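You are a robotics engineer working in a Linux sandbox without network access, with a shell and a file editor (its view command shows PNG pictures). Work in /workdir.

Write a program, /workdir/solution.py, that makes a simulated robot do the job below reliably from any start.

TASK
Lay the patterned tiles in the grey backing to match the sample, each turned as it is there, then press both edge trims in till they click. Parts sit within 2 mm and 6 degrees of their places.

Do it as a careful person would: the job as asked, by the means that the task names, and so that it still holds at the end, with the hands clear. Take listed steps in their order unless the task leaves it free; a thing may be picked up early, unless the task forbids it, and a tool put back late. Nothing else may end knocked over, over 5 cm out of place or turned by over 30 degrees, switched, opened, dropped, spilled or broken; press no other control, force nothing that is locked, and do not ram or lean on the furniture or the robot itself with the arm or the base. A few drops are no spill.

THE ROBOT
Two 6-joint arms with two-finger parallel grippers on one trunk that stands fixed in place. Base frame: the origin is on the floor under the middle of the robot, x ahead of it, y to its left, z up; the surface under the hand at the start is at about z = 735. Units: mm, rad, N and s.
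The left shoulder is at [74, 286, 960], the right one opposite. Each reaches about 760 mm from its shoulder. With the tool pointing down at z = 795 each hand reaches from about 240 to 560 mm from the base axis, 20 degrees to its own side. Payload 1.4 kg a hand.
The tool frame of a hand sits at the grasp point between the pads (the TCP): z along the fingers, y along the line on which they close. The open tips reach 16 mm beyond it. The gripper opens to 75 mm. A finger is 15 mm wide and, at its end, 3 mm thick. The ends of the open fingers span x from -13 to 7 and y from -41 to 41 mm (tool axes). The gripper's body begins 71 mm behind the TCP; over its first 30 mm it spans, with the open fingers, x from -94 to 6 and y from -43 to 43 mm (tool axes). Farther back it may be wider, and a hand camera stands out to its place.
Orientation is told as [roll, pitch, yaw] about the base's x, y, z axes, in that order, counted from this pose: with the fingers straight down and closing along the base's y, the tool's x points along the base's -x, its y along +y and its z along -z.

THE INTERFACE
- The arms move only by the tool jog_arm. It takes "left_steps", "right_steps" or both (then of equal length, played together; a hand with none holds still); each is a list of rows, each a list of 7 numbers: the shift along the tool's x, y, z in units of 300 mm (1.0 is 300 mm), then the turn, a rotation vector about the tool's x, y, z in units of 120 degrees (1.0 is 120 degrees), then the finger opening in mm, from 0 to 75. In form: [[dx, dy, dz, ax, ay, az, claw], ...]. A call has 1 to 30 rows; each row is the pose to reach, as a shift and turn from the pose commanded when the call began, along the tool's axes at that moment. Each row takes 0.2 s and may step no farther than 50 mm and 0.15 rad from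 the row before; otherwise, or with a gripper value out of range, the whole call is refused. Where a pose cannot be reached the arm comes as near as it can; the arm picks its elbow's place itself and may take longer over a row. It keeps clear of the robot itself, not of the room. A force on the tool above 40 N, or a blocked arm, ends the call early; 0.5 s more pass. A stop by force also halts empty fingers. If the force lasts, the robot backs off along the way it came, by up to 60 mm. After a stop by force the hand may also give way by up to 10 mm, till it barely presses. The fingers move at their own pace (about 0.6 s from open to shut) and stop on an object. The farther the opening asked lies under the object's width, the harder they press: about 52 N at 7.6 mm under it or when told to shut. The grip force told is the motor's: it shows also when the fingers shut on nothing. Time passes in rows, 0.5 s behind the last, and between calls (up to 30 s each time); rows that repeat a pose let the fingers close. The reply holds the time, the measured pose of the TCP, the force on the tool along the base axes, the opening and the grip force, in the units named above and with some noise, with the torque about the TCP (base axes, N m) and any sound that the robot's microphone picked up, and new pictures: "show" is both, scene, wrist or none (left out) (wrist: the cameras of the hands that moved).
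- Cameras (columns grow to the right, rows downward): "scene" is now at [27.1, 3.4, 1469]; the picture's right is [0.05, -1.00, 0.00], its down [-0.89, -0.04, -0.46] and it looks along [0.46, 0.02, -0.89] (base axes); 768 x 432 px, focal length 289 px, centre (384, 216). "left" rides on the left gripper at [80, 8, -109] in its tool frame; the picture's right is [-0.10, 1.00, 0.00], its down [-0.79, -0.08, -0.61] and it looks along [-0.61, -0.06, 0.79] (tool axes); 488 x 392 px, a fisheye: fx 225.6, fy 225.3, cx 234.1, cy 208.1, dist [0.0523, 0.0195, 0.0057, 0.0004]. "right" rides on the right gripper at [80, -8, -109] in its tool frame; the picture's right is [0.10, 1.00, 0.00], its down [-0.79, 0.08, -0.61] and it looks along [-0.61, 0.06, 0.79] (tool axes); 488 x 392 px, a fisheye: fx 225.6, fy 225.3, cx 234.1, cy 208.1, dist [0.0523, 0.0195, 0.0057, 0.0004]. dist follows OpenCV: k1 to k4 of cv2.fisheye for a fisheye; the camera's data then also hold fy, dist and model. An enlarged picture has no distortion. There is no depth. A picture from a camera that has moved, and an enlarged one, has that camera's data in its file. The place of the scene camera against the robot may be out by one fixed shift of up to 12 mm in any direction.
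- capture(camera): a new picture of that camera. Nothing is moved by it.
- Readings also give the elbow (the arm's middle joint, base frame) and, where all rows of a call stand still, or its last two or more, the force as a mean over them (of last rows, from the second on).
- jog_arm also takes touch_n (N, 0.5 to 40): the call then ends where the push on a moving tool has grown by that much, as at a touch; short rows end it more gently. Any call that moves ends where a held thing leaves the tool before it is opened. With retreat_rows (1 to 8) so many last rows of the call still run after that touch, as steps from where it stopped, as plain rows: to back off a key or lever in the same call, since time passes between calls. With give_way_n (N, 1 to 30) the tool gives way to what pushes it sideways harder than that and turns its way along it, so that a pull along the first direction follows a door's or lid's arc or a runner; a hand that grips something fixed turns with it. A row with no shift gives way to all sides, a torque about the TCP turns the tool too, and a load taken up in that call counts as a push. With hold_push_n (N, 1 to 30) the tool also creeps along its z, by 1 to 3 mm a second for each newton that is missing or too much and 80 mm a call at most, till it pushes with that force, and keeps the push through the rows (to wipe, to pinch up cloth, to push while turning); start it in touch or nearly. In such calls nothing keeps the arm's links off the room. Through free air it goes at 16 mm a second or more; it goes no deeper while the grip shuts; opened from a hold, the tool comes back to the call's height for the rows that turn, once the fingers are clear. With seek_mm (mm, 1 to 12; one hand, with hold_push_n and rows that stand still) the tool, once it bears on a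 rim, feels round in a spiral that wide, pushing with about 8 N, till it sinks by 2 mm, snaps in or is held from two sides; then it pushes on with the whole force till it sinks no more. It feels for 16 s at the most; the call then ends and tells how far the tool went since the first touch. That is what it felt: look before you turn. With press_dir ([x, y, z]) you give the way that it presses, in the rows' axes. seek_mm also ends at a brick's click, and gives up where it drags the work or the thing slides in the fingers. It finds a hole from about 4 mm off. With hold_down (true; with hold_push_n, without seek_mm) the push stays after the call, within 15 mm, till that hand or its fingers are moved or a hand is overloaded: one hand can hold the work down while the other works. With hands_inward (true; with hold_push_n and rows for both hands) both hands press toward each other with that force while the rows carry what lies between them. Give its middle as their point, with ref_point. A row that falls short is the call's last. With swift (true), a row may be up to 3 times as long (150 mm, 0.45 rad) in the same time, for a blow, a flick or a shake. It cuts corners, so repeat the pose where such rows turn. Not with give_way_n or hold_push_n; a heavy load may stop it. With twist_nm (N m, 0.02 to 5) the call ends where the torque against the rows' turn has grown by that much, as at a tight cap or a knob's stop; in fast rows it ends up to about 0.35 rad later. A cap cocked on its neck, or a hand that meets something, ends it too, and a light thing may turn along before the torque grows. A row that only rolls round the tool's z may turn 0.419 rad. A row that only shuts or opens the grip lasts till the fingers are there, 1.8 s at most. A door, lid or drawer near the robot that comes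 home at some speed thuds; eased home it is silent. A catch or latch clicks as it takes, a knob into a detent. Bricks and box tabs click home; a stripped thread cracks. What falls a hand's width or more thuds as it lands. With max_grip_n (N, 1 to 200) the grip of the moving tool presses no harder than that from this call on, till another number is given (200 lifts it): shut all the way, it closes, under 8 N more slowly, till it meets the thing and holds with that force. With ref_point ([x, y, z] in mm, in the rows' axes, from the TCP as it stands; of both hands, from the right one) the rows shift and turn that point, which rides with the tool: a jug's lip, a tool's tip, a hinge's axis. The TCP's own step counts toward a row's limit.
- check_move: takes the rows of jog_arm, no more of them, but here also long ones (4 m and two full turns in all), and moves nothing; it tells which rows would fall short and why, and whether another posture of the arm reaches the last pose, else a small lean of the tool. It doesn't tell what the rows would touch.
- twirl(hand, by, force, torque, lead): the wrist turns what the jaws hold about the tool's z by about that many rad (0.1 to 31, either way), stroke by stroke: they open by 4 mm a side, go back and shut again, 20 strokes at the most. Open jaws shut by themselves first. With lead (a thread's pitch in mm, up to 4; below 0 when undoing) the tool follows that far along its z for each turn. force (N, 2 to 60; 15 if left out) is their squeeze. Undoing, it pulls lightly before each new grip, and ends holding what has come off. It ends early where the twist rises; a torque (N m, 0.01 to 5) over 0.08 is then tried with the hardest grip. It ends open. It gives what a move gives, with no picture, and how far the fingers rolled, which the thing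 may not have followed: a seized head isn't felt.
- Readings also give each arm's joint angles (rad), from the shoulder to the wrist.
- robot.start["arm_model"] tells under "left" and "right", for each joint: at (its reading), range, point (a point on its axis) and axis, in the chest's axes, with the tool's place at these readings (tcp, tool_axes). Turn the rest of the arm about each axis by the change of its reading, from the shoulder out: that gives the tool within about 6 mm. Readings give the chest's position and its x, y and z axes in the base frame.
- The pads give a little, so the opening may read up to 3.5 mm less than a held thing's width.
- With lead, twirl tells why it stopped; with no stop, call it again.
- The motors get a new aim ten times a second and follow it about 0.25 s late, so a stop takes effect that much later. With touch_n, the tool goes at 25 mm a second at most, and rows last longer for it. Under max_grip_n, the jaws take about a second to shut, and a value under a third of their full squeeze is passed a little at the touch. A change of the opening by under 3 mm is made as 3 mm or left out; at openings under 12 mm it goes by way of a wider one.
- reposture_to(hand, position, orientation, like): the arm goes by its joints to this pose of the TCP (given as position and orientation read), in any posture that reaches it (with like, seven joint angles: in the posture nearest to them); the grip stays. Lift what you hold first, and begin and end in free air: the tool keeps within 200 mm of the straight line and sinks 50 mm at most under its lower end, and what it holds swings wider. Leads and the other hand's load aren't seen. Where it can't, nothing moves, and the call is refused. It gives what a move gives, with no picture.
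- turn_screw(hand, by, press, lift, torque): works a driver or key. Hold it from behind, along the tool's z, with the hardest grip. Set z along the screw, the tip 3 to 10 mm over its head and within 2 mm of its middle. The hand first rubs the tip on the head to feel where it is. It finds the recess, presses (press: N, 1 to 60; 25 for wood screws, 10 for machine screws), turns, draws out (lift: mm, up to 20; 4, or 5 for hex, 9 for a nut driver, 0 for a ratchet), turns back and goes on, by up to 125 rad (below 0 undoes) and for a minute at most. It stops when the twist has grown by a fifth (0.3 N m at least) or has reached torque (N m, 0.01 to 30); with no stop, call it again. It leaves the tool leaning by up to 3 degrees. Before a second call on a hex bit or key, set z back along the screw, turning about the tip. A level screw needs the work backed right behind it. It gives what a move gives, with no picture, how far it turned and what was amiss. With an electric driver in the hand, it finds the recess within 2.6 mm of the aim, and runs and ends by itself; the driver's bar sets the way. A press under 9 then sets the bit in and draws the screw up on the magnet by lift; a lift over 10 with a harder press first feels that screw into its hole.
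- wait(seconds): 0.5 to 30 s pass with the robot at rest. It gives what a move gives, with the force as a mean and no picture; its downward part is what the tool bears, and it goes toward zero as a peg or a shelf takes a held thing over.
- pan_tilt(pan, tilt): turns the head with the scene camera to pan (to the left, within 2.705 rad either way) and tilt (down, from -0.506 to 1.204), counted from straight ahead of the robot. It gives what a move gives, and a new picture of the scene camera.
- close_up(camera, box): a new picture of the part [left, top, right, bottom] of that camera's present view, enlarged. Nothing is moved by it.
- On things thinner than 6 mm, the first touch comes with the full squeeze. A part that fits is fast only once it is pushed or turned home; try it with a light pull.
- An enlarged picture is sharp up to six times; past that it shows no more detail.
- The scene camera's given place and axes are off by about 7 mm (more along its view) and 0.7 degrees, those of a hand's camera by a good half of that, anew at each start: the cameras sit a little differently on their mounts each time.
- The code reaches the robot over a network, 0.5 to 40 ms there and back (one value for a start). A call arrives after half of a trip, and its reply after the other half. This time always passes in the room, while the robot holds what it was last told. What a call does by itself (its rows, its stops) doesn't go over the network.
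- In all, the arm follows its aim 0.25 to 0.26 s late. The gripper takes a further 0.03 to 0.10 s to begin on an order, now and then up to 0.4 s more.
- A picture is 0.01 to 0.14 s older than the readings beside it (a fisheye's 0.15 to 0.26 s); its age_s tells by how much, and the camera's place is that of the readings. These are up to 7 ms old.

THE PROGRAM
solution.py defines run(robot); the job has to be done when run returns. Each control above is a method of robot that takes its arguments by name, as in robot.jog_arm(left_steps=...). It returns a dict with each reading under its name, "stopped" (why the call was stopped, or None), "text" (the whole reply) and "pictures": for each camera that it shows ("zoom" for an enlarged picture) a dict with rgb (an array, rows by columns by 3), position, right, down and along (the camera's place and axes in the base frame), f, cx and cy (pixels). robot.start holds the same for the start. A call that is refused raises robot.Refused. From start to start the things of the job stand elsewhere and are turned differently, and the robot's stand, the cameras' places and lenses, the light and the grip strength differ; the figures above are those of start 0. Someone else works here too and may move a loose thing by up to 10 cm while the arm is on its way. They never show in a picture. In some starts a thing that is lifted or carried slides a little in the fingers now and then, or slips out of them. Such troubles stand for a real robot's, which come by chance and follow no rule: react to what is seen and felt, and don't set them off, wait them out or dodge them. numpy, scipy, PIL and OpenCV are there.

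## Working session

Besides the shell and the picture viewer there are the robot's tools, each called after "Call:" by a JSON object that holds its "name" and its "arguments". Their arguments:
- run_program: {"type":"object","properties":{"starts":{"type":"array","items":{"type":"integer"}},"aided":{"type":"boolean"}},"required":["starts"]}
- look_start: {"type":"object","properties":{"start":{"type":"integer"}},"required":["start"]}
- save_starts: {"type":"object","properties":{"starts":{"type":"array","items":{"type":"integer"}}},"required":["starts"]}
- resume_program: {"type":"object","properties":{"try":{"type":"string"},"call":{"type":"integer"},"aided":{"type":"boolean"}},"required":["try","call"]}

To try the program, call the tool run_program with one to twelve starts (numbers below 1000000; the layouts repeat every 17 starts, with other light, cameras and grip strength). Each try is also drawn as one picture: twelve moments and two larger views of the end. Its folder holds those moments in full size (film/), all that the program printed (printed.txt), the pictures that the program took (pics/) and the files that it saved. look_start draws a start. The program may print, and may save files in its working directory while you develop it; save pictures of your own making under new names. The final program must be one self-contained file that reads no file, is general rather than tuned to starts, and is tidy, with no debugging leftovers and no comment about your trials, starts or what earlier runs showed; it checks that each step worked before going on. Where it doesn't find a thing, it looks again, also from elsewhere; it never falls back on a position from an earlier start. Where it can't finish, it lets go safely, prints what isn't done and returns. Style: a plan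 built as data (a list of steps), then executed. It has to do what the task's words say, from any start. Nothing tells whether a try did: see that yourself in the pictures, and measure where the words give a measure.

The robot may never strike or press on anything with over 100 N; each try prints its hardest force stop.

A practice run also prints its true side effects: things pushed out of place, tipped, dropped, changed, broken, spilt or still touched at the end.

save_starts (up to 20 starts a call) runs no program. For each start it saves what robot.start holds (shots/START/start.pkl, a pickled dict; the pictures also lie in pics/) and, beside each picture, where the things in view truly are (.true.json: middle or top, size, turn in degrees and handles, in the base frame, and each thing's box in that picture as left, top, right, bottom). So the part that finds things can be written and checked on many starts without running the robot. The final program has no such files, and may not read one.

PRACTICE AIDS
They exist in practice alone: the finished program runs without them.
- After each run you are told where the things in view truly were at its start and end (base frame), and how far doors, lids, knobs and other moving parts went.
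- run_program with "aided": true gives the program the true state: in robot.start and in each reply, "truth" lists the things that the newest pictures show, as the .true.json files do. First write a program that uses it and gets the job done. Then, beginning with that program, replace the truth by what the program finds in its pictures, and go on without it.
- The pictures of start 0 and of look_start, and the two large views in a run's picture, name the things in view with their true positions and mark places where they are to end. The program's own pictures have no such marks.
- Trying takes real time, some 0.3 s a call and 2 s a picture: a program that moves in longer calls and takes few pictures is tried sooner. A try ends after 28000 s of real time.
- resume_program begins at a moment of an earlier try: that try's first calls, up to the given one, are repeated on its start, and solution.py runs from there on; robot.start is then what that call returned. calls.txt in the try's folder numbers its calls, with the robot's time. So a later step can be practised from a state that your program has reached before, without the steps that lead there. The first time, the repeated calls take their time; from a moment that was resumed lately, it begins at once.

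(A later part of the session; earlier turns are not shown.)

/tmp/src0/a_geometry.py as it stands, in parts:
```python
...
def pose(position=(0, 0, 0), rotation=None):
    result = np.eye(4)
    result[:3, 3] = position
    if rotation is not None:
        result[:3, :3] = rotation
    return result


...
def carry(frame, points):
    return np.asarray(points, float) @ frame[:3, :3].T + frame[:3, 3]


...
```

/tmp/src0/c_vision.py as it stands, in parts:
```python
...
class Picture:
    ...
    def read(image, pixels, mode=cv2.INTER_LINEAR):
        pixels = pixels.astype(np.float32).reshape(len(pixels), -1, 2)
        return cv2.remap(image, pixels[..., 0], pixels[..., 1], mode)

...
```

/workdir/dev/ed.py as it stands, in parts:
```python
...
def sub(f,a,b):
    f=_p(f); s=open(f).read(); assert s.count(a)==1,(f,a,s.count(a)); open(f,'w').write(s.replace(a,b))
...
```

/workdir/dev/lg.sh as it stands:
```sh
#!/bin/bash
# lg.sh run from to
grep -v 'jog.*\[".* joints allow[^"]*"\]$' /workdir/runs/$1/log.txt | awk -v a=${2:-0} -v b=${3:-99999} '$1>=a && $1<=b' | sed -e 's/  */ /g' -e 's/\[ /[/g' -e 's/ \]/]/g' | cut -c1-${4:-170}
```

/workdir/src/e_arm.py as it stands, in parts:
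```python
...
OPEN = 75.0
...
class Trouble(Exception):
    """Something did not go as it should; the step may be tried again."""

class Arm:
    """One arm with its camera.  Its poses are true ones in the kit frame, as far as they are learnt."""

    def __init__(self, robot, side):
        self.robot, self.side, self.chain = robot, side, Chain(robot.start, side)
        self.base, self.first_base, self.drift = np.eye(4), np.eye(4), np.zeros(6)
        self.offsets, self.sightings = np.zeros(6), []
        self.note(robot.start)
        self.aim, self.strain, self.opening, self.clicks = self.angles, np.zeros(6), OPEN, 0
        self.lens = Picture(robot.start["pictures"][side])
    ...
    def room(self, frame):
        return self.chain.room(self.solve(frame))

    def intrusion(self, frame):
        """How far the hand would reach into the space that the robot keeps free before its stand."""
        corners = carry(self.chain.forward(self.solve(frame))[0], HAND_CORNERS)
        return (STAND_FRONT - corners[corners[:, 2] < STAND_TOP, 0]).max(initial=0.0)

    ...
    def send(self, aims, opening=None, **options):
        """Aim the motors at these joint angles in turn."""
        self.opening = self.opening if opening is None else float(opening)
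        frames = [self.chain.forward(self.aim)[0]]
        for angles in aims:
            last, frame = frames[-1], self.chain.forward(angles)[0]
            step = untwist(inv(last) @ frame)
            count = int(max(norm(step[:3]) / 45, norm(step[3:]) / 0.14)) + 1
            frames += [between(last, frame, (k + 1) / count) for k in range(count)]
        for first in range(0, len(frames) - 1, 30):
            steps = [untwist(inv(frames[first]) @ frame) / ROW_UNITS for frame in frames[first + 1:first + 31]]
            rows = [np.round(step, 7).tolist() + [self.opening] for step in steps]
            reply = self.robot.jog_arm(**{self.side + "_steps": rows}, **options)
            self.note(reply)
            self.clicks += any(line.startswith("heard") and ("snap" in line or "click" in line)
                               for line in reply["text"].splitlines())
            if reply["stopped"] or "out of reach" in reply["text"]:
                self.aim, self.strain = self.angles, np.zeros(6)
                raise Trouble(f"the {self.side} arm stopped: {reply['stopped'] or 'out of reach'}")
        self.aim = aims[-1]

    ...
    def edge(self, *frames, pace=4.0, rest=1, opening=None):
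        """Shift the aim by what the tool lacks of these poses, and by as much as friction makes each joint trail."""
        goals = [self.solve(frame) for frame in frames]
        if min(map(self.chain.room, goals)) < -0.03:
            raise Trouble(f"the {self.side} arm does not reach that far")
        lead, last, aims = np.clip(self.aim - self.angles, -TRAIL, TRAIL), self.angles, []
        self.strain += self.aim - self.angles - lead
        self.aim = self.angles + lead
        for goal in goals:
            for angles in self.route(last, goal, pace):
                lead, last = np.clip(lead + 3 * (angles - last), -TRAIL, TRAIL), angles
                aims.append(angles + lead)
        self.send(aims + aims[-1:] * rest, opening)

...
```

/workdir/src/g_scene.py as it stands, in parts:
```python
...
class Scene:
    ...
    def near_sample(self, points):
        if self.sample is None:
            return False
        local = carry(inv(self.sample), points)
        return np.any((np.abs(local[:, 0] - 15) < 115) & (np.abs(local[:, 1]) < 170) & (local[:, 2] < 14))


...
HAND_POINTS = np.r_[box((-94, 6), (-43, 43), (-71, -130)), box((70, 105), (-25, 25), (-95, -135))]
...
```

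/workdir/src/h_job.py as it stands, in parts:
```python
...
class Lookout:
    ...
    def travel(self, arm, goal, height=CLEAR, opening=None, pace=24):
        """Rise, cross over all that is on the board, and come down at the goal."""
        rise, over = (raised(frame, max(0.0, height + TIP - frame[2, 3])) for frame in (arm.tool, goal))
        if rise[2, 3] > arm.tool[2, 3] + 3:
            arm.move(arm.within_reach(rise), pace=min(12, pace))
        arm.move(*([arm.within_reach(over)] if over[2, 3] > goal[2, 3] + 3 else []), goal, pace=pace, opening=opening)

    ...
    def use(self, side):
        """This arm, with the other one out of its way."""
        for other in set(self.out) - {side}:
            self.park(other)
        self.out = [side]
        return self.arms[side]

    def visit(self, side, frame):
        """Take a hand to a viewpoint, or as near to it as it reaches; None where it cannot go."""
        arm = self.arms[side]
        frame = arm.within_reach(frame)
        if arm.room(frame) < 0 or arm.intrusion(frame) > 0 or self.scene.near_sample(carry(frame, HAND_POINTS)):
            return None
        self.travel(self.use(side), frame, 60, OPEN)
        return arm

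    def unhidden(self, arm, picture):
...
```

```bash
cd /workdir; cat > /tmp/e2.py <<'EOF'
exec(open('dev/ed.py').read())
sub('h_job.py','''        if arm.room(frame) < 0 or arm.intrusion(frame) > 0 or self.scene.near_sample(carry(frame, HAND_POINTS)):
            return None
        self.travel(self.use(side), frame, 60, OPEN)
        return arm
''','''        if arm.room(frame) < 0 or self.scene.near_sample(carry(frame, HAND_POINTS)):
            return None
        self.use(side)
        try:
            self.travel(arm, frame, 60, OPEN)
        except OutOfReach:
            return None
        return arm
''')
sub('e_arm.py','''class Arm:
''','''class OutOfReach(Trouble):
    """An arm cannot get to a pose."""


class Arm:
''')
sub('e_arm.py','''                raise Trouble(f"the {self.side} arm stopped: {reply['stopped'] or 'out of reach'}")
''','''                if reply["stopped"]:
                    raise Trouble(f"the {self.side} arm {reply['stopped']}")
                raise OutOfReach(f"the robot is in the way of its {self.side} arm")
''')
sub('e_arm.py','raise Trouble(f"the {self.side} arm does not reach that far")','raise OutOfReach(f"the {self.side} arm does not reach that far")')
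EOF
python /tmp/e2.py; dev/build.sh dev/trace.py; python -c "import solution"
```

```text
1929 solution.py
```

Call:
{"name": "run_program", "arguments": {"starts": [54,55,56,57,58,59,60,61,62,63,64,65], "aided": true}}

```text
start 54: the program ran to its end; ended at 931 s after 453 calls; force stops 0; side effects: none; picture: runs/019_start54/film.png
truly, at the start (base frame, mm): yellow patterned tile middle [485.0, -100.0, 759.0], turned 87.0 degrees; blue patterned tile middle [395.0, 350.0, 759.0], turned -93.0 degrees; green patterned tile middle [440.0, 440.0, 759.0], turned 177.0 degrees; blue patterned tile middle [440.0, -190.0, 759.0], turned -177.0 degrees; yellow patterned tile middle [485.0, 350.0, 759.0], turned -90.0 degrees; blue patterned tile middle [395.0, -100.0, 759.0], turned 3.0 degrees; yellow patterned tile middle [530.0, -190.0, 759.0], turned -93.0 degrees; green patterned tile middle [575.0, -100.0, 759.0], turned -180.0 degrees; yellow patterned tile middle [575.0, 350.0, 759.0], turned 93.0 degrees; blue patterned tile middle [530.0, 440.0, 759.0], turned 90.0 degrees; aluminium edge trim middle [595.0, 125.0, 757.0], turned -90.0 degrees; aluminium edge trim middle [659.0, 100.0, 757.0], turned -89.0 degrees; grey tile backing middle [465.0, 125.0, 758.0], turned -90.0 degrees; tiling kit board middle [565.0, 125.0, 745.0], turned -90.0 degrees; orange work t-shirt middle [460.0, -504.0, 776.0], its own corners (two of the hem, then the upper outer ends) [[324.0, -460.0, 737.0], [460.0, -486.0, 736.0], [374.0, -581.0, 738.0], [390.0, -425.0, 736.0]], the middle of its top edge [599.0, -513.0, 744.0], 13% lying open
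truly, at the end (base frame, mm): yellow patterned tile middle [438.0, 71.0, 769.0], turned 90.0 degrees; blue patterned tile middle [395.0, 350.0, 759.0], turned -93.0 degrees; green patterned tile middle [440.0, 440.0, 759.0], turned 177.0 degrees; blue patterned tile middle [438.0, 16.0, 769.0], turned 180.0 degrees; yellow patterned tile middle [485.0, 350.0, 759.0], turned -90.0 degrees; blue patterned tile middle [427.0, -48.0, 761.0], turned 0.0 degrees; yellow patterned tile middle [492.0, 17.0, 769.0], turned -90.0 degrees; green patterned tile middle [575.0, -100.0, 759.0], turned -180.0 degrees; yellow patterned tile middle [575.0, 350.0, 759.0], turned 93.0 degrees; blue patterned tile middle [530.0, 440.0, 759.0], turned 90.0 degrees; aluminium edge trim middle [595.0, 125.0, 757.0], turned -90.0 degrees; aluminium edge trim middle [659.0, 100.0, 757.0], turned -89.0 degrees; orange work t-shirt middle [460.0, -504.0, 776.0], its own corners (two of the hem, then the upper outer ends) [[324.0, -460.0, 737.0], [460.0, -486.0, 736.0], [374.0, -581.0, 738.0], [390.0, -425.0, 736.0]], the middle of its top edge [599.0, -513.0, 744.0], 13% lying open; grey tile backing middle [465.0, 125.0, 758.0], turned -90.0 degrees
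122 185 lay the tile in row 2, column 2: the left arm stopped in row 7 (left hand): the held thing left the tool; the commanded pose is now the measured one
179 311 lay the tile in row 2, column 2: the blue tile is not where it was
224 414 lay the tile in row 2, column 2: the blue tile is not where it was
281 541 lay the tile in row 2, column 2: the blue tile is not where it was
338 670 lay the tile in row 2, column 2: the blue tile is not where it was
393 791 lay the tile in row 2, column 2: the blue tile is not where it was
403 815 lay the tile in row 2, column 2: the blue tile is not where it was
448 919 lay the tile in row 2, column 2: the blue tile is not where it was
453 931 Not done: lay the tile in row 2, column 2; lay the tile in row 1, column 3; lay the tile in row 2, column 3; lay the tile in row 1, column 4; lay the tile in row 2, column 4; lay the tile in row 1, column 5; lay the tile in row 2, column 5; check the tiles; press the near trim into its slot; make the near trim click; press the far trim into its slot; make the far trim click; check the finished panel

start 55: the program ran to its end; ended at 608 s after 492 calls; force stops 0; side effects: none; picture: runs/019_start55/film.png
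truly, at the start (base frame, mm): yellow patterned tile middle [435.0, -200.0, 759.0], turned 87.0 degrees; blue patterned tile middle [345.0, 250.0, 759.0], turned -93.0 degrees; green patterned tile middle [390.0, 340.0, 759.0], turned 177.0 degrees; blue patterned tile middle [390.0, -290.0, 759.0], turned -177.0 degrees; yellow patterned tile middle [435.0, 250.0, 759.0], turned -90.0 degrees; blue patterned tile middle [345.0, -200.0, 759.0], turned 3.0 degrees; yellow patterned tile middle [480.0, -290.0, 759.0], turned -93.0 degrees; green patterned tile middle [525.0, -200.0, 759.0], turned -180.0 degrees; yellow patterned tile middle [525.0, 250.0, 759.0], turned 93.0 degrees; blue patterned tile middle [480.0, 340.0, 759.0], turned 90.0 degrees; aluminium edge trim middle [545.0, 25.0, 757.0], turned -90.0 degrees; aluminium edge trim middle [608.0, -144.0, 757.0], turned -92.0 degrees; grey tile backing middle [415.0, 25.0, 758.0], turned -90.0 degrees; tiling kit board middle [515.0, 25.0, 745.0], turned -90.0 degrees; orange work t-shirt middle [410.0, -604.0, 776.0], its own corners (two of the hem, then the upper outer ends) [[274.0, -560.0, 737.0], [410.0, -586.0, 736.0], [324.0, -681.0, 738.0], [340.0, -525.0, 736.0]], the middle of its top edge [549.0, -613.0, 744.0], 13% lying open
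truly, at the end (base frame, mm): yellow patterned tile middle [388.0, -29.0, 769.0], turned 90.0 degrees; blue patterned tile middle [389.0, 133.0, 769.0], turned 90.0 degrees; green patterned tile middle [442.0, 25.0, 769.0], turned -90.0 degrees; blue patterned tile middle [388.0, -83.0, 769.0], turned -180.0 degrees; yellow patterned tile middle [442.0, 133.0, 769.0], turned 0.0 degrees; blue patterned tile middle [442.0, -29.0, 769.0], turned 0.0 degrees; yellow patterned tile middle [443.0, -83.0, 769.0], turned -90.0 degrees; green patterned tile middle [388.0, 25.0, 769.0], turned 90.0 degrees; yellow patterned tile middle [389.0, 79.0, 769.0], turned -180.0 degrees; blue patterned tile middle [442.0, 79.0, 769.0], turned -90.0 degrees; aluminium edge trim middle [351.0, 25.0, 769.0], turned -90.0 degrees; aluminium edge trim middle [479.0, 25.0, 769.0], turned -90.0 degrees; orange work t-shirt middle [410.0, -604.0, 776.0], its own corners (two of the hem, then the upper outer ends) [[274.0, -560.0, 737.0], [410.0, -586.0, 736.0], [324.0, -681.0, 738.0], [340.0, -525.0, 736.0]], the middle of its top edge [549.0, -613.0, 744.0], 13% lying open
219 271 lay the tile in row 2, column 3: the left arm stopped in row 8 (left hand): the held thing left the tool; the commanded pose is now the measured one
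492 608 The tiles are laid and both trims have clicked home.

start 56: the program ran to its end; ended at 718 s after 568 calls; force stops 0; side effects: none; picture: runs/019_start56/film.png
truly, at the start (base frame, mm): yellow patterned tile middle [485.0, -200.0, 759.0], turned 87.0 degrees; blue patterned tile middle [395.0, 250.0, 759.0], turned -93.0 degrees; green patterned tile middle [440.0, 340.0, 759.0], turned 177.0 degrees; blue patterned tile middle [440.0, -290.0, 759.0], turned -177.0 degrees; yellow patterned tile middle [485.0, 250.0, 759.0], turned -90.0 degrees; blue patterned tile middle [395.0, -200.0, 759.0], turned 3.0 degrees; yellow patterned tile middle [530.0, -290.0, 759.0], turned -93.0 degrees; green patterned tile middle [575.0, -200.0, 759.0], turned -180.0 degrees; yellow patterned tile middle [575.0, 250.0, 759.0], turned 93.0 degrees; blue patterned tile middle [530.0, 340.0, 759.0], turned 90.0 degrees; aluminium edge trim middle [595.0, 25.0, 757.0], turned -90.0 degrees; aluminium edge trim middle [640.0, 25.0, 757.0], turned -90.0 degrees; grey tile backing middle [465.0, 25.0, 758.0], turned -90.0 degrees; orange work t-shirt middle [460.0, -604.0, 776.0], its own corners (two of the hem, then the upper outer ends) [[324.0, -560.0, 737.0], [460.0, -586.0, 736.0], [374.0, -681.0, 738.0], [390.0, -525.0, 736.0]], the middle of its top edge [599.0, -613.0, 744.0], 13% lying open; tiling kit board middle [565.0, 25.0, 745.0], turned -90.0 degrees
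truly, at the end (base frame, mm): yellow patterned tile middle [438.0, -29.0, 769.0], turned 90.0 degrees; blue patterned tile middle [493.0, 79.0, 769.0], turned -90.0 degrees; green patterned tile middle [439.0, 25.0, 769.0], turned 89.0 degrees; blue patterned tile middle [493.0, -29.0, 769.0], turned 0.0 degrees; yellow patterned tile middle [438.0, 79.0, 769.0], turned 180.0 degrees; blue patterned tile middle [439.0, -83.0, 769.0], turned 179.0 degrees; yellow patterned tile middle [492.0, -83.0, 769.0], turned -90.0 degrees; green patterned tile middle [492.0, 24.0, 769.0], turned -90.0 degrees; yellow patterned tile middle [493.0, 133.0, 769.0], turned 0.0 degrees; blue patterned tile middle [439.0, 133.0, 769.0], turned 90.0 degrees; aluminium edge trim middle [401.0, 25.0, 769.0], turned -90.0 degrees; aluminium edge trim middle [529.0, 25.0, 769.0], turned -90.0 degrees; orange work t-shirt middle [460.0, -604.0, 776.0], its own corners (two of the hem, then the upper outer ends) [[324.0, -560.0, 737.0], [460.0, -586.0, 736.0], [374.0, -681.0, 738.0], [390.0, -525.0, 736.0]], the middle of its top edge [599.0, -613.0, 744.0], 13% lying open
82 147 lay the tile in row 2, column 1: the right arm stopped in row 2 (right hand): the held thing left the tool; the commanded pose is now the measured one
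307 422 lay the tile in row 2, column 4: the left arm stopped in row 5 (left hand): the held thing left the tool; the commanded pose is now the measured one
568 718 The tiles are laid and both trims have clicked home.

start 57: the program ran to its end; ended at 658 s after 544 calls; force stops 0; side effects: none; picture: runs/019_start57/film.png
truly, at the start (base frame, mm): yellow patterned tile middle [485.0, -100.0, 759.0], turned 87.0 degrees; blue patterned tile middle [395.0, 350.0, 759.0], turned -93.0 degrees; green patterned tile middle [440.0, 440.0, 759.0], turned 177.0 degrees; blue patterned tile middle [440.0, -190.0, 759.0], turned -177.0 degrees; yellow patterned tile middle [485.0, 350.0, 759.0], turned -90.0 degrees; blue patterned tile middle [395.0, -100.0, 759.0], turned 3.0 degrees; yellow patterned tile middle [530.0, -190.0, 759.0], turned -93.0 degrees; green patterned tile middle [575.0, -100.0, 759.0], turned -180.0 degrees; yellow patterned tile middle [575.0, 350.0, 759.0], turned 93.0 degrees; blue patterned tile middle [530.0, 440.0, 759.0], turned 90.0 degrees; aluminium edge trim middle [595.0, 125.0, 757.0], turned -90.0 degrees; aluminium edge trim middle [640.0, 125.0, 757.0], turned -90.0 degrees; grey tile backing middle [465.0, 125.0, 758.0], turned -90.0 degrees; tiling kit board middle [565.0, 125.0, 745.0], turned -90.0 degrees; orange work t-shirt middle [460.0, -504.0, 776.0], its own corners (two of the hem, then the upper outer ends) [[324.0, -460.0, 737.0], [460.0, -486.0, 736.0], [374.0, -581.0, 738.0], [390.0, -425.0, 736.0]], the middle of its top edge [599.0, -513.0, 744.0], 13% lying open
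truly, at the end (base frame, mm): yellow patterned tile middle [439.0, 71.0, 769.0], turned 90.0 degrees; blue patterned tile middle [492.0, 179.0, 769.0], turned -90.0 degrees; green patterned tile middle [492.0, 125.0, 769.0], turned -90.0 degrees; blue patterned tile middle [438.0, 17.0, 769.0], turned -180.0 degrees; yellow patterned tile middle [439.0, 179.0, 769.0], turned -180.0 degrees; blue patterned tile middle [492.0, 71.0, 769.0], turned 0.0 degrees; yellow patterned tile middle [492.0, 17.0, 769.0], turned -90.0 degrees; green patterned tile middle [438.0, 125.0, 769.0], turned 90.0 degrees; yellow patterned tile middle [492.0, 233.0, 769.0], turned 0.0 degrees; blue patterned tile middle [438.0, 233.0, 769.0], turned 90.0 degrees; aluminium edge trim middle [401.0, 125.0, 769.0], turned -90.0 degrees; aluminium edge trim middle [529.0, 125.0, 769.0], turned -90.0 degrees; orange work t-shirt middle [460.0, -504.0, 776.0], its own corners (two of the hem, then the upper outer ends) [[324.0, -460.0, 737.0], [460.0, -486.0, 736.0], [374.0, -581.0, 738.0], [390.0, -425.0, 736.0]], the middle of its top edge [599.0, -513.0, 744.0], 13% lying open; grey tile backing middle [465.0, 125.0, 758.0], turned -90.0 degrees
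544 658 The tiles are laid and both trims have clicked home.

start 58: the program ran to its end; ended at 650 s after 523 calls; force stops 0; side effects: none; picture: runs/019_start58/film.png
truly, at the start (base frame, mm): yellow patterned tile middle [435.0, -250.0, 759.0], turned 87.0 degrees; blue patterned tile middle [345.0, 200.0, 759.0], turned -93.0 degrees; green patterned tile middle [390.0, 290.0, 759.0], turned 177.0 degrees; blue patterned tile middle [390.0, -340.0, 759.0], turned -177.0 degrees; yellow patterned tile middle [435.0, 200.0, 759.0], turned -90.0 degrees; blue patterned tile middle [345.0, -250.0, 759.0], turned 3.0 degrees; yellow patterned tile middle [480.0, -340.0, 759.0], turned -93.0 degrees; green patterned tile middle [525.0, -250.0, 759.0], turned -180.0 degrees; yellow patterned tile middle [525.0, 200.0, 759.0], turned 93.0 degrees; blue patterned tile middle [480.0, 290.0, 759.0], turned 90.0 degrees; aluminium edge trim middle [545.0, -25.0, 757.0], turned -90.0 degrees; aluminium edge trim middle [590.0, -25.0, 757.0], turned -90.0 degrees; grey tile backing middle [415.0, -25.0, 758.0], turned -90.0 degrees; tiling kit board middle [515.0, -25.0, 745.0], turned -90.0 degrees; orange work t-shirt middle [410.0, -654.0, 776.0], its own corners (two of the hem, then the upper outer ends) [[274.0, -610.0, 737.0], [410.0, -636.0, 736.0], [324.0, -731.0, 738.0], [340.0, -575.0, 736.0]], the middle of its top edge [549.0, -663.0, 744.0], 13% lying open
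truly, at the end (base frame, mm): yellow patterned tile middle [443.0, -133.0, 769.0], turned -90.0 degrees; blue patterned tile middle [442.0, 29.0, 769.0], turned -90.0 degrees; green patterned tile middle [389.0, -25.0, 769.0], turned 90.0 degrees; blue patterned tile middle [388.0, -133.0, 769.0], turned 180.0 degrees; yellow patterned tile middle [388.0, 29.0, 769.0], turned 180.0 degrees; blue patterned tile middle [443.0, -79.0, 769.0], turned 0.0 degrees; yellow patterned tile middle [389.0, -78.0, 769.0], turned 90.0 degrees; green patterned tile middle [442.0, -25.0, 769.0], turned -90.0 degrees; yellow patterned tile middle [442.0, 83.0, 769.0], turned 0.0 degrees; blue patterned tile middle [388.0, 83.0, 769.0], turned 90.0 degrees; aluminium edge trim middle [351.0, -25.0, 769.0], turned -90.0 degrees; aluminium edge trim middle [479.0, -25.0, 769.0], turned -90.0 degrees; orange work t-shirt middle [410.0, -654.0, 776.0], its own corners (two of the hem, then the upper outer ends) [[274.0, -610.0, 737.0], [410.0, -636.0, 736.0], [324.0, -731.0, 738.0], [340.0, -575.0, 736.0]], the middle of its top edge [549.0, -663.0, 744.0], 13% lying open
377 468 lay the tile in row 2, column 5: the fingers do not get round the yellow tile
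523 650 The tiles are laid and both trims have clicked home.

start 59: the program ran to its end; ended at 575 s after 469 calls; force stops 0; side effects: none; picture: runs/019_start59/film.png
truly, at the start (base frame, mm): yellow patterned tile middle [385.0, -200.0, 759.0], turned 87.0 degrees; blue patterned tile middle [295.0, 250.0, 759.0], turned -93.0 degrees; green patterned tile middle [340.0, 340.0, 759.0], turned 177.0 degrees; blue patterned tile middle [340.0, -290.0, 759.0], turned -177.0 degrees; yellow patterned tile middle [385.0, 250.0, 759.0], turned -90.0 degrees; blue patterned tile middle [295.0, -200.0, 759.0], turned 3.0 degrees; yellow patterned tile middle [430.0, -290.0, 759.0], turned -93.0 degrees; green patterned tile middle [475.0, -200.0, 759.0], turned -180.0 degrees; yellow patterned tile middle [475.0, 250.0, 759.0], turned 93.0 degrees; blue patterned tile middle [430.0, 340.0, 759.0], turned 90.0 degrees; aluminium edge trim middle [495.0, 25.0, 757.0], turned -90.0 degrees; aluminium edge trim middle [540.0, 25.0, 757.0], turned -90.0 degrees; grey tile backing middle [365.0, 25.0, 758.0], turned -90.0 degrees; tiling kit board middle [465.0, 25.0, 745.0], turned -90.0 degrees; orange work t-shirt middle [360.0, -604.0, 776.0], its own corners (two of the hem, then the upper outer ends) [[224.0, -560.0, 737.0], [360.0, -586.0, 736.0], [274.0, -681.0, 738.0], [290.0, -525.0, 736.0]], the middle of its top edge [499.0, -613.0, 744.0], 13% lying open; finished border sample middle [660.0, 25.0, 830.0], turned -90.0 degrees
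truly, at the end (base frame, mm): yellow patterned tile middle [338.0, -29.0, 769.0], turned 90.0 degrees; blue patterned tile middle [392.0, 79.0, 769.0], turned -90.0 degrees; green patterned tile middle [392.0, 25.0, 769.0], turned -89.0 degrees; blue patterned tile middle [392.0, -29.0, 769.0], turned 0.0 degrees; yellow patterned tile middle [339.0, 78.0, 769.0], turned -180.0 degrees; blue patterned tile middle [338.0, -83.0, 769.0], turned -180.0 degrees; yellow patterned tile middle [392.0, -84.0, 769.0], turned -90.0 degrees; green patterned tile middle [339.0, 25.0, 769.0], turned 90.0 degrees; yellow patterned tile middle [392.0, 133.0, 769.0], turned 0.0 degrees; blue patterned tile middle [339.0, 133.0, 769.0], turned 90.0 degrees; aluminium edge trim middle [301.0, 25.0, 769.0], turned -90.0 degrees; aluminium edge trim middle [429.0, 25.0, 769.0], turned -90.0 degrees; orange work t-shirt middle [360.0, -604.0, 776.0], its own corners (two of the hem, then the upper outer ends) [[224.0, -560.0, 737.0], [360.0, -586.0, 736.0], [274.0, -681.0, 738.0], [290.0, -525.0, 736.0]], the middle of its top edge [499.0, -613.0, 744.0], 13% lying open
469 575 The tiles are laid and both trims have clicked home.

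start 60: the program ran to its end; ended at 636 s after 526 calls; force stops 0; side effects: none; picture: runs/019_start60/film.png
truly, at the start (base frame, mm): yellow patterned tile middle [385.0, -100.0, 759.0], turned 87.0 degrees; blue patterned tile middle [295.0, 350.0, 759.0], turned -93.0 degrees; green patterned tile middle [340.0, 440.0, 759.0], turned 177.0 degrees; blue patterned tile middle [340.0, -190.0, 759.0], turned -177.0 degrees; yellow patterned tile middle [385.0, 350.0, 759.0], turned -90.0 degrees; blue patterned tile middle [295.0, -100.0, 759.0], turned 3.0 degrees; yellow patterned tile middle [430.0, -190.0, 759.0], turned -93.0 degrees; green patterned tile middle [475.0, -100.0, 759.0], turned -180.0 degrees; yellow patterned tile middle [475.0, 350.0, 759.0], turned 93.0 degrees; blue patterned tile middle [430.0, 440.0, 759.0], turned 90.0 degrees; aluminium edge trim middle [495.0, 125.0, 757.0], turned -90.0 degrees; aluminium edge trim middle [540.0, 125.0, 757.0], turned -90.0 degrees; grey tile backing middle [365.0, 125.0, 758.0], turned -90.0 degrees; tiling kit board middle [465.0, 125.0, 745.0], turned -90.0 degrees; orange work t-shirt middle [360.0, -504.0, 776.0], its own corners (two of the hem, then the upper outer ends) [[224.0, -460.0, 737.0], [360.0, -486.0, 736.0], [274.0, -581.0, 738.0], [290.0, -425.0, 736.0]], the middle of its top edge [499.0, -513.0, 744.0], 13% lying open
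truly, at the end (base frame, mm): yellow patterned tile middle [338.0, 70.0, 769.0], turned 90.0 degrees; blue patterned tile middle [338.0, 233.0, 769.0], turned 90.0 degrees; green patterned tile middle [392.0, 125.0, 769.0], turned -90.0 degrees; blue patterned tile middle [338.0, 16.0, 769.0], turned 180.0 degrees; yellow patterned tile middle [392.0, 232.0, 769.0], turned 0.0 degrees; blue patterned tile middle [392.0, 71.0, 769.0], turned 0.0 degrees; yellow patterned tile middle [392.0, 17.0, 769.0], turned -90.0 degrees; green patterned tile middle [338.0, 125.0, 769.0], turned 90.0 degrees; yellow patterned tile middle [339.0, 179.0, 769.0], turned -180.0 degrees; blue patterned tile middle [392.0, 179.0, 769.0], turned -90.0 degrees; aluminium edge trim middle [301.0, 125.0, 769.0], turned -90.0 degrees; aluminium edge trim middle [429.0, 125.0, 769.0], turned -90.0 degrees; orange work t-shirt middle [360.0, -504.0, 776.0], its own corners (two of the hem, then the upper outer ends) [[224.0, -460.0, 737.0], [360.0, -486.0, 736.0], [274.0, -581.0, 738.0], [290.0, -425.0, 736.0]], the middle of its top edge [499.0, -513.0, 744.0], 13% lying open; grey tile backing middle [365.0, 125.0, 758.0], turned -90.0 degrees
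526 636 The tiles are laid and both trims have clicked home.

start 61: the program ran to its end; ended at 603 s after 498 calls; force stops 0; side effects: none; picture: runs/019_start61/film.png
truly, at the start (base frame, mm): yellow patterned tile middle [335.0, -100.0, 759.0], turned 87.0 degrees; blue patterned tile middle [245.0, 350.0, 759.0], turned -93.0 degrees; green patterned tile middle [290.0, 440.0, 759.0], turned 177.0 degrees; blue patterned tile middle [290.0, -190.0, 759.0], turned -177.0 degrees; yellow patterned tile middle [335.0, 350.0, 759.0], turned -90.0 degrees; blue patterned tile middle [245.0, -100.0, 759.0], turned 3.0 degrees; yellow patterned tile middle [380.0, -190.0, 759.0], turned -93.0 degrees; green patterned tile middle [425.0, -100.0, 759.0], turned -180.0 degrees; yellow patterned tile middle [425.0, 350.0, 759.0], turned 93.0 degrees; blue patterned tile middle [380.0, 440.0, 759.0], turned 90.0 degrees; aluminium edge trim middle [445.0, 125.0, 757.0], turned -90.0 degrees; aluminium edge trim middle [490.0, 125.0, 757.0], turned -90.0 degrees; grey tile backing middle [315.0, 125.0, 758.0], turned -90.0 degrees; tiling kit board middle [415.0, 125.0, 745.0], turned -90.0 degrees; finished border sample middle [610.0, 125.0, 830.0], turned -90.0 degrees
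truly, at the end (base frame, mm): yellow patterned tile middle [288.0, 71.0, 769.0], turned 90.0 degrees; blue patterned tile middle [288.0, 233.0, 769.0], turned 91.0 degrees; green patterned tile middle [342.0, 125.0, 769.0], turned -90.0 degrees; blue patterned tile middle [288.0, 17.0, 769.0], turned 180.0 degrees; yellow patterned tile middle [342.0, 233.0, 769.0], turned 0.0 degrees; blue patterned tile middle [342.0, 71.0, 769.0], turned 0.0 degrees; yellow patterned tile middle [342.0, 17.0, 769.0], turned -90.0 degrees; green patterned tile middle [288.0, 125.0, 769.0], turned 90.0 degrees; yellow patterned tile middle [288.0, 179.0, 769.0], turned 180.0 degrees; blue patterned tile middle [342.0, 179.0, 769.0], turned -90.0 degrees; aluminium edge trim middle [251.0, 125.0, 769.0], turned -90.0 degrees; aluminium edge trim middle [379.0, 125.0, 769.0], turned -90.0 degrees; orange work t-shirt middle [310.0, -504.0, 776.0], its own corners (two of the hem, then the upper outer ends) [[174.0, -460.0, 737.0], [310.0, -486.0, 736.0], [224.0, -581.0, 738.0], [240.0, -425.0, 736.0]], the middle of its top edge [449.0, -513.0, 744.0], 13% lying open; grey tile backing middle [315.0, 125.0, 758.0], turned -90.0 degrees; tiling kit board middle [415.0, 125.0, 745.0], turned -90.0 degrees
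400 494 press the near trim into its slot: the trim is only part way in its slot
498 603 The tiles are laid and both trims have clicked home.

start 62: the program ran to its end; ended at 587 s after 453 calls; force stops 0; side effects: none; picture: runs/019_start62/film.png
truly, at the start (base frame, mm): yellow patterned tile middle [385.0, -200.0, 759.0], turned 87.0 degrees; blue patterned tile middle [295.0, 250.0, 759.0], turned -93.0 degrees; green patterned tile middle [340.0, 340.0, 759.0], turned 177.0 degrees; blue patterned tile middle [340.0, -290.0, 759.0], turned -177.0 degrees; yellow patterned tile middle [385.0, 250.0, 759.0], turned -90.0 degrees; blue patterned tile middle [295.0, -200.0, 759.0], turned 3.0 degrees; yellow patterned tile middle [430.0, -290.0, 759.0], turned -93.0 degrees; green patterned tile middle [475.0, -200.0, 759.0], turned -180.0 degrees; yellow patterned tile middle [475.0, 250.0, 759.0], turned 93.0 degrees; blue patterned tile middle [430.0, 340.0, 759.0], turned 90.0 degrees; aluminium edge trim middle [495.0, 25.0, 757.0], turned -90.0 degrees; aluminium edge trim middle [540.0, 25.0, 757.0], turned -90.0 degrees; grey tile backing middle [365.0, 25.0, 758.0], turned -90.0 degrees; tiling kit board middle [465.0, 25.0, 745.0], turned -90.0 degrees
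truly, at the end (base frame, mm): yellow patterned tile middle [392.0, -83.0, 769.0], turned -89.0 degrees; blue patterned tile middle [392.0, 79.0, 769.0], turned -90.0 degrees; green patterned tile middle [392.0, 25.0, 769.0], turned -90.0 degrees; blue patterned tile middle [392.0, -29.0, 769.0], turned 0.0 degrees; yellow patterned tile middle [339.0, 79.0, 769.0], turned 180.0 degrees; blue patterned tile middle [338.0, -83.0, 769.0], turned -180.0 degrees; yellow patterned tile middle [338.0, -29.0, 769.0], turned 90.0 degrees; green patterned tile middle [338.0, 25.0, 769.0], turned 90.0 degrees; yellow patterned tile middle [392.0, 133.0, 769.0], turned 0.0 degrees; blue patterned tile middle [338.0, 133.0, 769.0], turned 89.0 degrees; aluminium edge trim middle [301.0, 25.0, 769.0], turned -90.0 degrees; aluminium edge trim middle [429.0, 25.0, 769.0], turned -90.0 degrees; orange work t-shirt middle [360.0, -604.0, 776.0], its own corners (two of the hem, then the upper outer ends) [[224.0, -560.0, 737.0], [360.0, -586.0, 736.0], [274.0, -681.0, 738.0], [290.0, -525.0, 736.0]], the middle of its top edge [499.0, -613.0, 744.0], 13% lying open
453 587 The tiles are laid and both trims have clicked home.

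start 63: the program ran to its end; ended at 673 s after 563 calls; force stops 1, the hardest at 40 N; side effects: none; picture: runs/019_start63/film.png
truly, at the start (base frame, mm): yellow patterned tile middle [385.0, -100.0, 759.0], turned 87.0 degrees; blue patterned tile middle [295.0, 350.0, 759.0], turned -93.0 degrees; green patterned tile middle [340.0, 440.0, 759.0], turned 177.0 degrees; blue patterned tile middle [340.0, -190.0, 759.0], turned -177.0 degrees; yellow patterned tile middle [385.0, 350.0, 759.0], turned -90.0 degrees; blue patterned tile middle [295.0, -100.0, 759.0], turned 3.0 degrees; yellow patterned tile middle [430.0, -190.0, 759.0], turned -93.0 degrees; green patterned tile middle [475.0, -100.0, 759.0], turned -180.0 degrees; yellow patterned tile middle [475.0, 350.0, 759.0], turned 93.0 degrees; blue patterned tile middle [430.0, 440.0, 759.0], turned 90.0 degrees; aluminium edge trim middle [495.0, 125.0, 757.0], turned -90.0 degrees; aluminium edge trim middle [540.0, 125.0, 757.0], turned -90.0 degrees; grey tile backing middle [365.0, 125.0, 758.0], turned -90.0 degrees; tiling kit board middle [465.0, 125.0, 745.0], turned -90.0 degrees; finished border sample middle [660.0, 125.0, 830.0], turned -90.0 degrees; orange work t-shirt middle [360.0, -504.0, 776.0], its own corners (two of the hem, then the upper outer ends) [[224.0, -460.0, 737.0], [360.0, -486.0, 736.0], [274.0, -581.0, 738.0], [290.0, -425.0, 736.0]], the middle of its top edge [499.0, -513.0, 744.0], 13% lying open
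truly, at the end (base frame, mm): yellow patterned tile middle [338.0, 70.0, 769.0], turned 90.0 degrees; blue patterned tile middle [339.0, 233.0, 769.0], turned 90.0 degrees; green patterned tile middle [392.0, 124.0, 769.0], turned -90.0 degrees; blue patterned tile middle [338.0, 16.0, 769.0], turned -180.0 degrees; yellow patterned tile middle [392.0, 232.0, 769.0], turned 0.0 degrees; blue patterned tile middle [393.0, 70.0, 769.0], turned 0.0 degrees; yellow patterned tile middle [393.0, 16.0, 769.0], turned -90.0 degrees; green patterned tile middle [339.0, 124.0, 769.0], turned 90.0 degrees; yellow patterned tile middle [339.0, 179.0, 769.0], turned -180.0 degrees; blue patterned tile middle [393.0, 179.0, 769.0], turned -90.0 degrees; aluminium edge trim middle [302.0, 109.0, 772.0], turned -90.0 degrees; aluminium edge trim middle [540.0, 125.0, 757.0], turned -90.0 degrees; orange work t-shirt middle [360.0, -504.0, 776.0], its own corners (two of the hem, then the upper outer ends) [[224.0, -460.0, 737.0], [360.0, -486.0, 736.0], [274.0, -581.0, 738.0], [290.0, -425.0, 736.0]], the middle of its top edge [499.0, -513.0, 744.0], 13% lying open; grey tile backing middle [365.0, 125.0, 758.0], turned -90.0 degrees; tiling kit board middle [465.0, 125.0, 745.0], turned -90.0 degrees
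473 560 make the near trim click: the trim did not click
493 584 make the near trim click: the left arm stopped in row 3 (left hand): the force on the tool passed its limit at 40 N (the readings are from after the stop); the commanded pose is now the measured one
516 613 make the near trim click: the trim did not click
538 638 make the near trim click: the trim did not click
558 663 make the near trim click: the trim did not click
563 673 Not done: make the near trim click; press the far trim into its slot; make the far trim click; check the finished panel

start 64: the program ran to its end; ended at 611 s after 450 calls; force stops 0; side effects: none; picture: runs/019_start64/film.png
truly, at the start (base frame, mm): yellow patterned tile middle [335.0, -100.0, 759.0], turned 87.0 degrees; blue patterned tile middle [245.0, 350.0, 759.0], turned -93.0 degrees; green patterned tile middle [290.0, 440.0, 759.0], turned 177.0 degrees; blue patterned tile middle [290.0, -190.0, 759.0], turned -177.0 degrees; yellow patterned tile middle [335.0, 350.0, 759.0], turned -90.0 degrees; blue patterned tile middle [245.0, -100.0, 759.0], turned 3.0 degrees; yellow patterned tile middle [380.0, -190.0, 759.0], turned -93.0 degrees; green patterned tile middle [425.0, -100.0, 759.0], turned -180.0 degrees; yellow patterned tile middle [425.0, 350.0, 759.0], turned 93.0 degrees; blue patterned tile middle [380.0, 440.0, 759.0], turned 90.0 degrees; aluminium edge trim middle [445.0, 125.0, 757.0], turned -90.0 degrees; aluminium edge trim middle [490.0, 125.0, 757.0], turned -90.0 degrees; grey tile backing middle [315.0, 125.0, 758.0], turned -90.0 degrees; tiling kit board middle [415.0, 125.0, 745.0], turned -90.0 degrees; finished border sample middle [610.0, 125.0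, 830.0], turned -90.0 degrees; orange work t-shirt middle [310.0, -504.0, 776.0], its own corners (two of the hem, then the upper outer ends) [[174.0, -460.0, 737.0], [310.0, -486.0, 736.0], [224.0, -581.0, 738.0], [240.0, -425.0, 736.0]], the middle of its top edge [449.0, -513.0, 744.0], 13% lying open
truly, at the end (base frame, mm): yellow patterned tile middle [288.0, 71.0, 769.0], turned 90.0 degrees; blue patterned tile middle [342.0, 71.0, 769.0], turned 0.0 degrees; green patterned tile middle [343.0, 125.0, 769.0], turned -90.0 degrees; blue patterned tile middle [288.0, 17.0, 769.0], turned -180.0 degrees; yellow patterned tile middle [342.0, 17.0, 769.0], turned -90.0 degrees; blue patterned tile middle [288.0, 233.0, 769.0], turned 90.0 degrees; yellow patterned tile middle [342.0, 233.0, 769.0], turned 1.0 degrees; green patterned tile middle [288.0, 125.0, 769.0], turned 90.0 degrees; yellow patterned tile middle [289.0, 179.0, 769.0], turned -180.0 degrees; blue patterned tile middle [342.0, 180.0, 769.0], turned -90.0 degrees; aluminium edge trim middle [251.0, 125.0, 769.0], turned -90.0 degrees; aluminium edge trim middle [379.0, 125.0, 769.0], turned -90.0 degrees; orange work t-shirt middle [310.0, -504.0, 776.0], its own corners (two of the hem, then the upper outer ends) [[174.0, -460.0, 737.0], [310.0, -486.0, 736.0], [224.0, -581.0, 738.0], [240.0, -425.0, 736.0]], the middle of its top edge [449.0, -513.0, 744.0], 13% lying open; grey tile backing middle [315.0, 125.0, 758.0], turned -90.0 degrees; tiling kit board middle [415.0, 125.0, 745.0], turned -90.0 degrees
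63 117 lay the tile in row 2, column 1: the right arm stopped in row 10 (right hand): the held thing left the tool; the commanded pose is now the measured one
111 196 lay the tile in row 1, column 2: the right arm stopped in row 11 (right hand): the held thing left the tool; the commanded pose is now the measured one
450 611 The tiles are laid and both trims have clicked home.

start 65: the program ran to its end; ended at 576 s after 421 calls; force stops 0; side effects: none; picture: runs/019_start65/film.png
truly, at the start (base frame, mm): yellow patterned tile middle [335.0, -100.0, 759.0], turned 87.0 degrees; blue patterned tile middle [245.0, 350.0, 759.0], turned -93.0 degrees; green patterned tile middle [290.0, 440.0, 759.0], turned 177.0 degrees; blue patterned tile middle [290.0, -190.0, 759.0], turned -177.0 degrees; yellow patterned tile middle [335.0, 350.0, 759.0], turned -90.0 degrees; blue patterned tile middle [245.0, -100.0, 759.0], turned 3.0 degrees; yellow patterned tile middle [380.0, -190.0, 759.0], turned -93.0 degrees; green patterned tile middle [425.0, -100.0, 759.0], turned -180.0 degrees; yellow patterned tile middle [425.0, 350.0, 759.0], turned 93.0 degrees; blue patterned tile middle [380.0, 440.0, 759.0], turned 90.0 degrees; aluminium edge trim middle [445.0, 125.0, 757.0], turned -90.0 degrees; aluminium edge trim middle [490.0, 125.0, 757.0], turned -90.0 degrees; grey tile backing middle [315.0, 125.0, 758.0], turned -90.0 degrees; tiling kit board middle [415.0, 125.0, 745.0], turned -90.0 degrees; finished border sample middle [610.0, 125.0, 830.0], turned -90.0 degrees
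truly, at the end (base frame, mm): yellow patterned tile middle [288.0, 71.0, 769.0], turned 90.0 degrees; blue patterned tile middle [342.0, 179.0, 769.0], turned -90.0 degrees; green patterned tile middle [342.0, 125.0, 769.0], turned -90.0 degrees; blue patterned tile middle [288.0, 17.0, 769.0], turned -180.0 degrees; yellow patterned tile middle [342.0, 292.0, 764.0], turned -17.0 degrees; blue patterned tile middle [288.0, 233.0, 769.0], turned 90.0 degrees; yellow patterned tile middle [342.0, 17.0, 769.0], turned -90.0 degrees; green patterned tile middle [288.0, 125.0, 769.0], turned 90.0 degrees; yellow patterned tile middle [288.0, 179.0, 769.0], turned -180.0 degrees; blue patterned tile middle [342.0, 70.0, 769.0], turned 0.0 degrees; aluminium edge trim middle [445.0, 125.0, 757.0], turned -90.0 degrees; aluminium edge trim middle [490.0, 125.0, 757.0], turned -90.0 degrees; orange work t-shirt middle [310.0, -504.0, 776.0], its own corners (two of the hem, then the upper outer ends) [[174.0, -460.0, 737.0], [310.0, -486.0, 736.0], [224.0, -581.0, 738.0], [240.0, -425.0, 736.0]], the middle of its top edge [449.0, -513.0, 744.0], 13% lying open; grey tile backing middle [315.0, 125.0, 758.0], turned -90.0 degrees; tiling kit board middle [415.0, 125.0, 745.0], turned -90.0 degrees
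128 186 lay the tile in row 2, column 2: the left arm stopped in row 7 (left hand): the held thing left the tool; the commanded pose is now the measured one
355 456 lay the tile in row 2, column 5: the left arm stopped in row 14 (left hand): the held thing left the tool; the commanded pose is now the measured one
364 473 lay the tile in row 2, column 5: the yellow tile is not where it was
374 496 lay the tile in row 2, column 5: the yellow tile is not where it was
383 512 lay the tile in row 2, column 5: the yellow tile is not where it was
391 524 lay the tile in row 2, column 5: the yellow tile is not where it was
399 536 lay the tile in row 2, column 5: the yellow tile is not where it was
407 549 lay the tile in row 2, column 5: the yellow tile is not where it was
416 567 lay the tile in row 2, column 5: the yellow tile is not where it was
421 576 Not done: lay the tile in row 2, column 5; check the tiles; press the near trim into its slot; make the near trim click; press the far trim into its slot; make the far trim click; check the finished panel
```

```bash
cd /workdir; dev/lg.sh 019_start54 118 182 130 | grep -v 'kit \|scan' | head -30; echo ......; dev/lg.sh 019_start65 350 392 130 | grep -v 'kit ' | head -40
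```

```text
 118 178 tile 0.99 b0 0.78 [0.9 -0.1 -0.3 0. -0.1 0.1] F [1.3 -2.1 -0.1]
 118 178 close
 120 182 held gap 48.9 F [0.7 0.3 -1.6]
 122 185 jog left F [1.2 -0.9 0.4] gap 39.9 ['stopped in row 7 (left hand): the held thing left the tool; the commanded pose is no
 122 185 TRUTH blue patterned tile [427. -48. 761.] 0.0 25
 122 185 !! lay the tile in row 2, column 2: the left arm stopped in row 7 (left hand): the held thing left the tool; the commande
 122 185 recover
 175 297 take blue [-38. -178. 8.] left pitch 30 cell 6 False
 179 311 tile 0.39 b2 0.98 [0.1 -1.8 -8.7 1. -2.5 -3.9] NO F [-2. 1.5 0.3]
 179 311 !! lay the tile in row 2, column 2: the blue tile is not where it was
 179 311 recover
......
 351 447 tile 1.00 b2 0.99 [0.4 0.2 0.2 0.1 -0.2 -0.] F [1. 0.4 -0.3]
 351 447 close
 353 451 held gap 49.1 F [-0.2 -0.1 -0.9]
 355 456 jog left F [1.9 0.3 -0.4] gap 41.3 ['stopped in row 14 (left hand): the held thing left the tool; the commanded pose is n
 355 456 TRUTH yellow patterned tile [342. 292. 764.] -17.0 25
 355 456 !! lay the tile in row 2, column 5: the left arm stopped in row 14 (left hand): the held thing left the tool; the command
 355 456 recover
 361 464 scan left [27. 136. 137.] missing {} loose 3
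 361 464 take yellow [28. 166. -2.] left pitch 10 cell 9 False
 364 473 tile 0.41 y0 0.92 [0.4 1.2 -4.1 -0.6 -5.2 1.5] NO F [-0.1 0. 0.3]
 364 473 !! lay the tile in row 2, column 5: the yellow tile is not where it was
 364 473 recover
 371 486 scan left [31. 164. 137.] missing {} loose 3
 371 486 take yellow [28. 168. 6.] left pitch 0 cell 9 False
 374 496 tile 0.44 N0 0.00 [-0.9 -1.1 2.8 -1.8 -3.2 2.7] NO F [1.1 0.4 -0.3]
 374 496 !! lay the tile in row 2, column 5: the yellow tile is not where it was
 374 496 recover
 381 509 scan left [29. 166. 138.] missing {} loose 3
 381 509 take yellow [28. 168. 6.] left pitch 0 cell 9 False
 383 512 tile 0.50 N0 0.00 [-2.1 8.1 12.6 -0.4 -7.2 0.8] NO F [-0.3 0.1 0.6]
 383 512 !! lay the tile in row 2, column 5: the yellow tile is not where it was
 383 512 recover
 389 520 scan left [27. 168. 137.] missing {} loose 3
 389 520 take yellow [28. 168. 6.] left pitch 10 cell 9 False
 391 524 tile 0.68 N0 0.00 [0.7 0.6 -4.2 -13.6 1.5 -2.8] NO F [0. 0.1 0.3]
 391 524 !! lay the tile in row 2, column 5: the yellow tile is not where it was
 391 524 recover
```

```bash
cd /workdir; n=$(grep -m1 'STEP press the near' runs/019_start63/log.txt | awk '{print $1}'); dev/lg.sh 019_start63 $n 475 150 | grep -v 'kit \|jog' | head -60
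```

```text
 396 471 miss [-0. -0.3 0. 0. -0. -0.1] xy 0.36
 396 471 miss [-0.4 0.2 0.1 -0. 0.1 -0.1] xy 0.42
 396 471 miss [0.2 0. 0.1 -0. 0. -0.3] xy 0.34
 396 471 miss [0. -0.5 0.1 -0. 0. 0.2] xy 0.60
 396 471 miss [-0.3 -0.2 0. 0. 0. -0.2] xy 0.39
 396 471 miss [0.6 0. 0.1 0.1 -0.1 -0.] xy 0.64
 396 471 miss [-0.3 -0.1 0.1 -0.1 0. -0.1] xy 0.36
 396 471 miss [-0. -0.2 0. -0. -0. -0.1] xy 0.19
 396 471 miss [0.4 0.3 0.1 0. -0.1 0.3] xy 0.54
 396 471 miss [-0.1 -0.4 0. -0. -0.1 -0.1] xy 0.40
 396 471 STEP press the near trim into its slot
 396 471 take trim [130. 60. 3.] left head -1 lean [-0. 0.] off 44
 398 475 trim 1.00 [1.1 -59.2 -0. 0. 0. 1.]
 400 479 trim 0.82 [0. -0.7 0. 0. 0. 0.1]
 404 484 close
 406 487 held gap 9.9 F [-0.4 0.2 -0.7]
 407 487 held trim 0.85 [0. 43. -9.1 0.1 0.]
 418 503 levelled [-0. 43. -8.2 -0.2 -0.2]
 421 506 held trim 0.70 [-0. 26.1 -8.2 -0.2 -0.2]
 428 512 tongue 1 [-2.8 132.7 5.] held 11.7 far [-3. 21.6] F [-0.7 0.1 -0.3] L [-1.1 1.3 -1.1]
 430 513 tongue 1 [-1.7 131. 3.6] held 11.1 far [-1.9 22.1] F [0. -0.5 -0.9] L [0.4 0.1 0.]
 432 514 tongue 1 [-1.6 132.9 -0.4] held 7.7 far [-1.9 19.8] F [-0.3 0.3 0.6] L [-0.4 0.9 -1.1]
 434 515 tongue 1 [-2.6 132. -5.3] held 2.5 far [-2.1 14.] F [-0.7 2.9 -0.2] L [-0.8 0.9 -0.4]
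 436 518 tongue 1 [-2.4 135.1 -4.4] held -0.0 far [-5. 6.3] F [-0.9 0.4 -0.2] L [-0.5 1.7 -1.3]
 438 519 tongue 1 [-2.4 137.1 -5.9] held -4.0 far [-2.6 -1.2] F [-1. 0.8 0.9] L [-1.3 1.8 -0.8]
 440 521 tongue 1 [-3. 136.6 -5.9] held -5.2 far [-2.1 -4.1] F [-1.5 2.2 4.3] L [-1.1 2.2 -4.5]
 447 530 pushed; clicks 0
 448 530 tongue 1 [-2.9 137. -3.6] held -5.4 far [-1.7 -8.] F [-1.4 0.1 3.5] L [0. 0.1 -2.8]
 449 531 let go
 450 533 STEP make the near trim click
 451 538 reach press the trim left [-64. 0. 15.5 0.] lean 0
 472 558 pushed; clicks 0
 473 560 !! make the near trim click: the trim did not click
 473 560 recover
```

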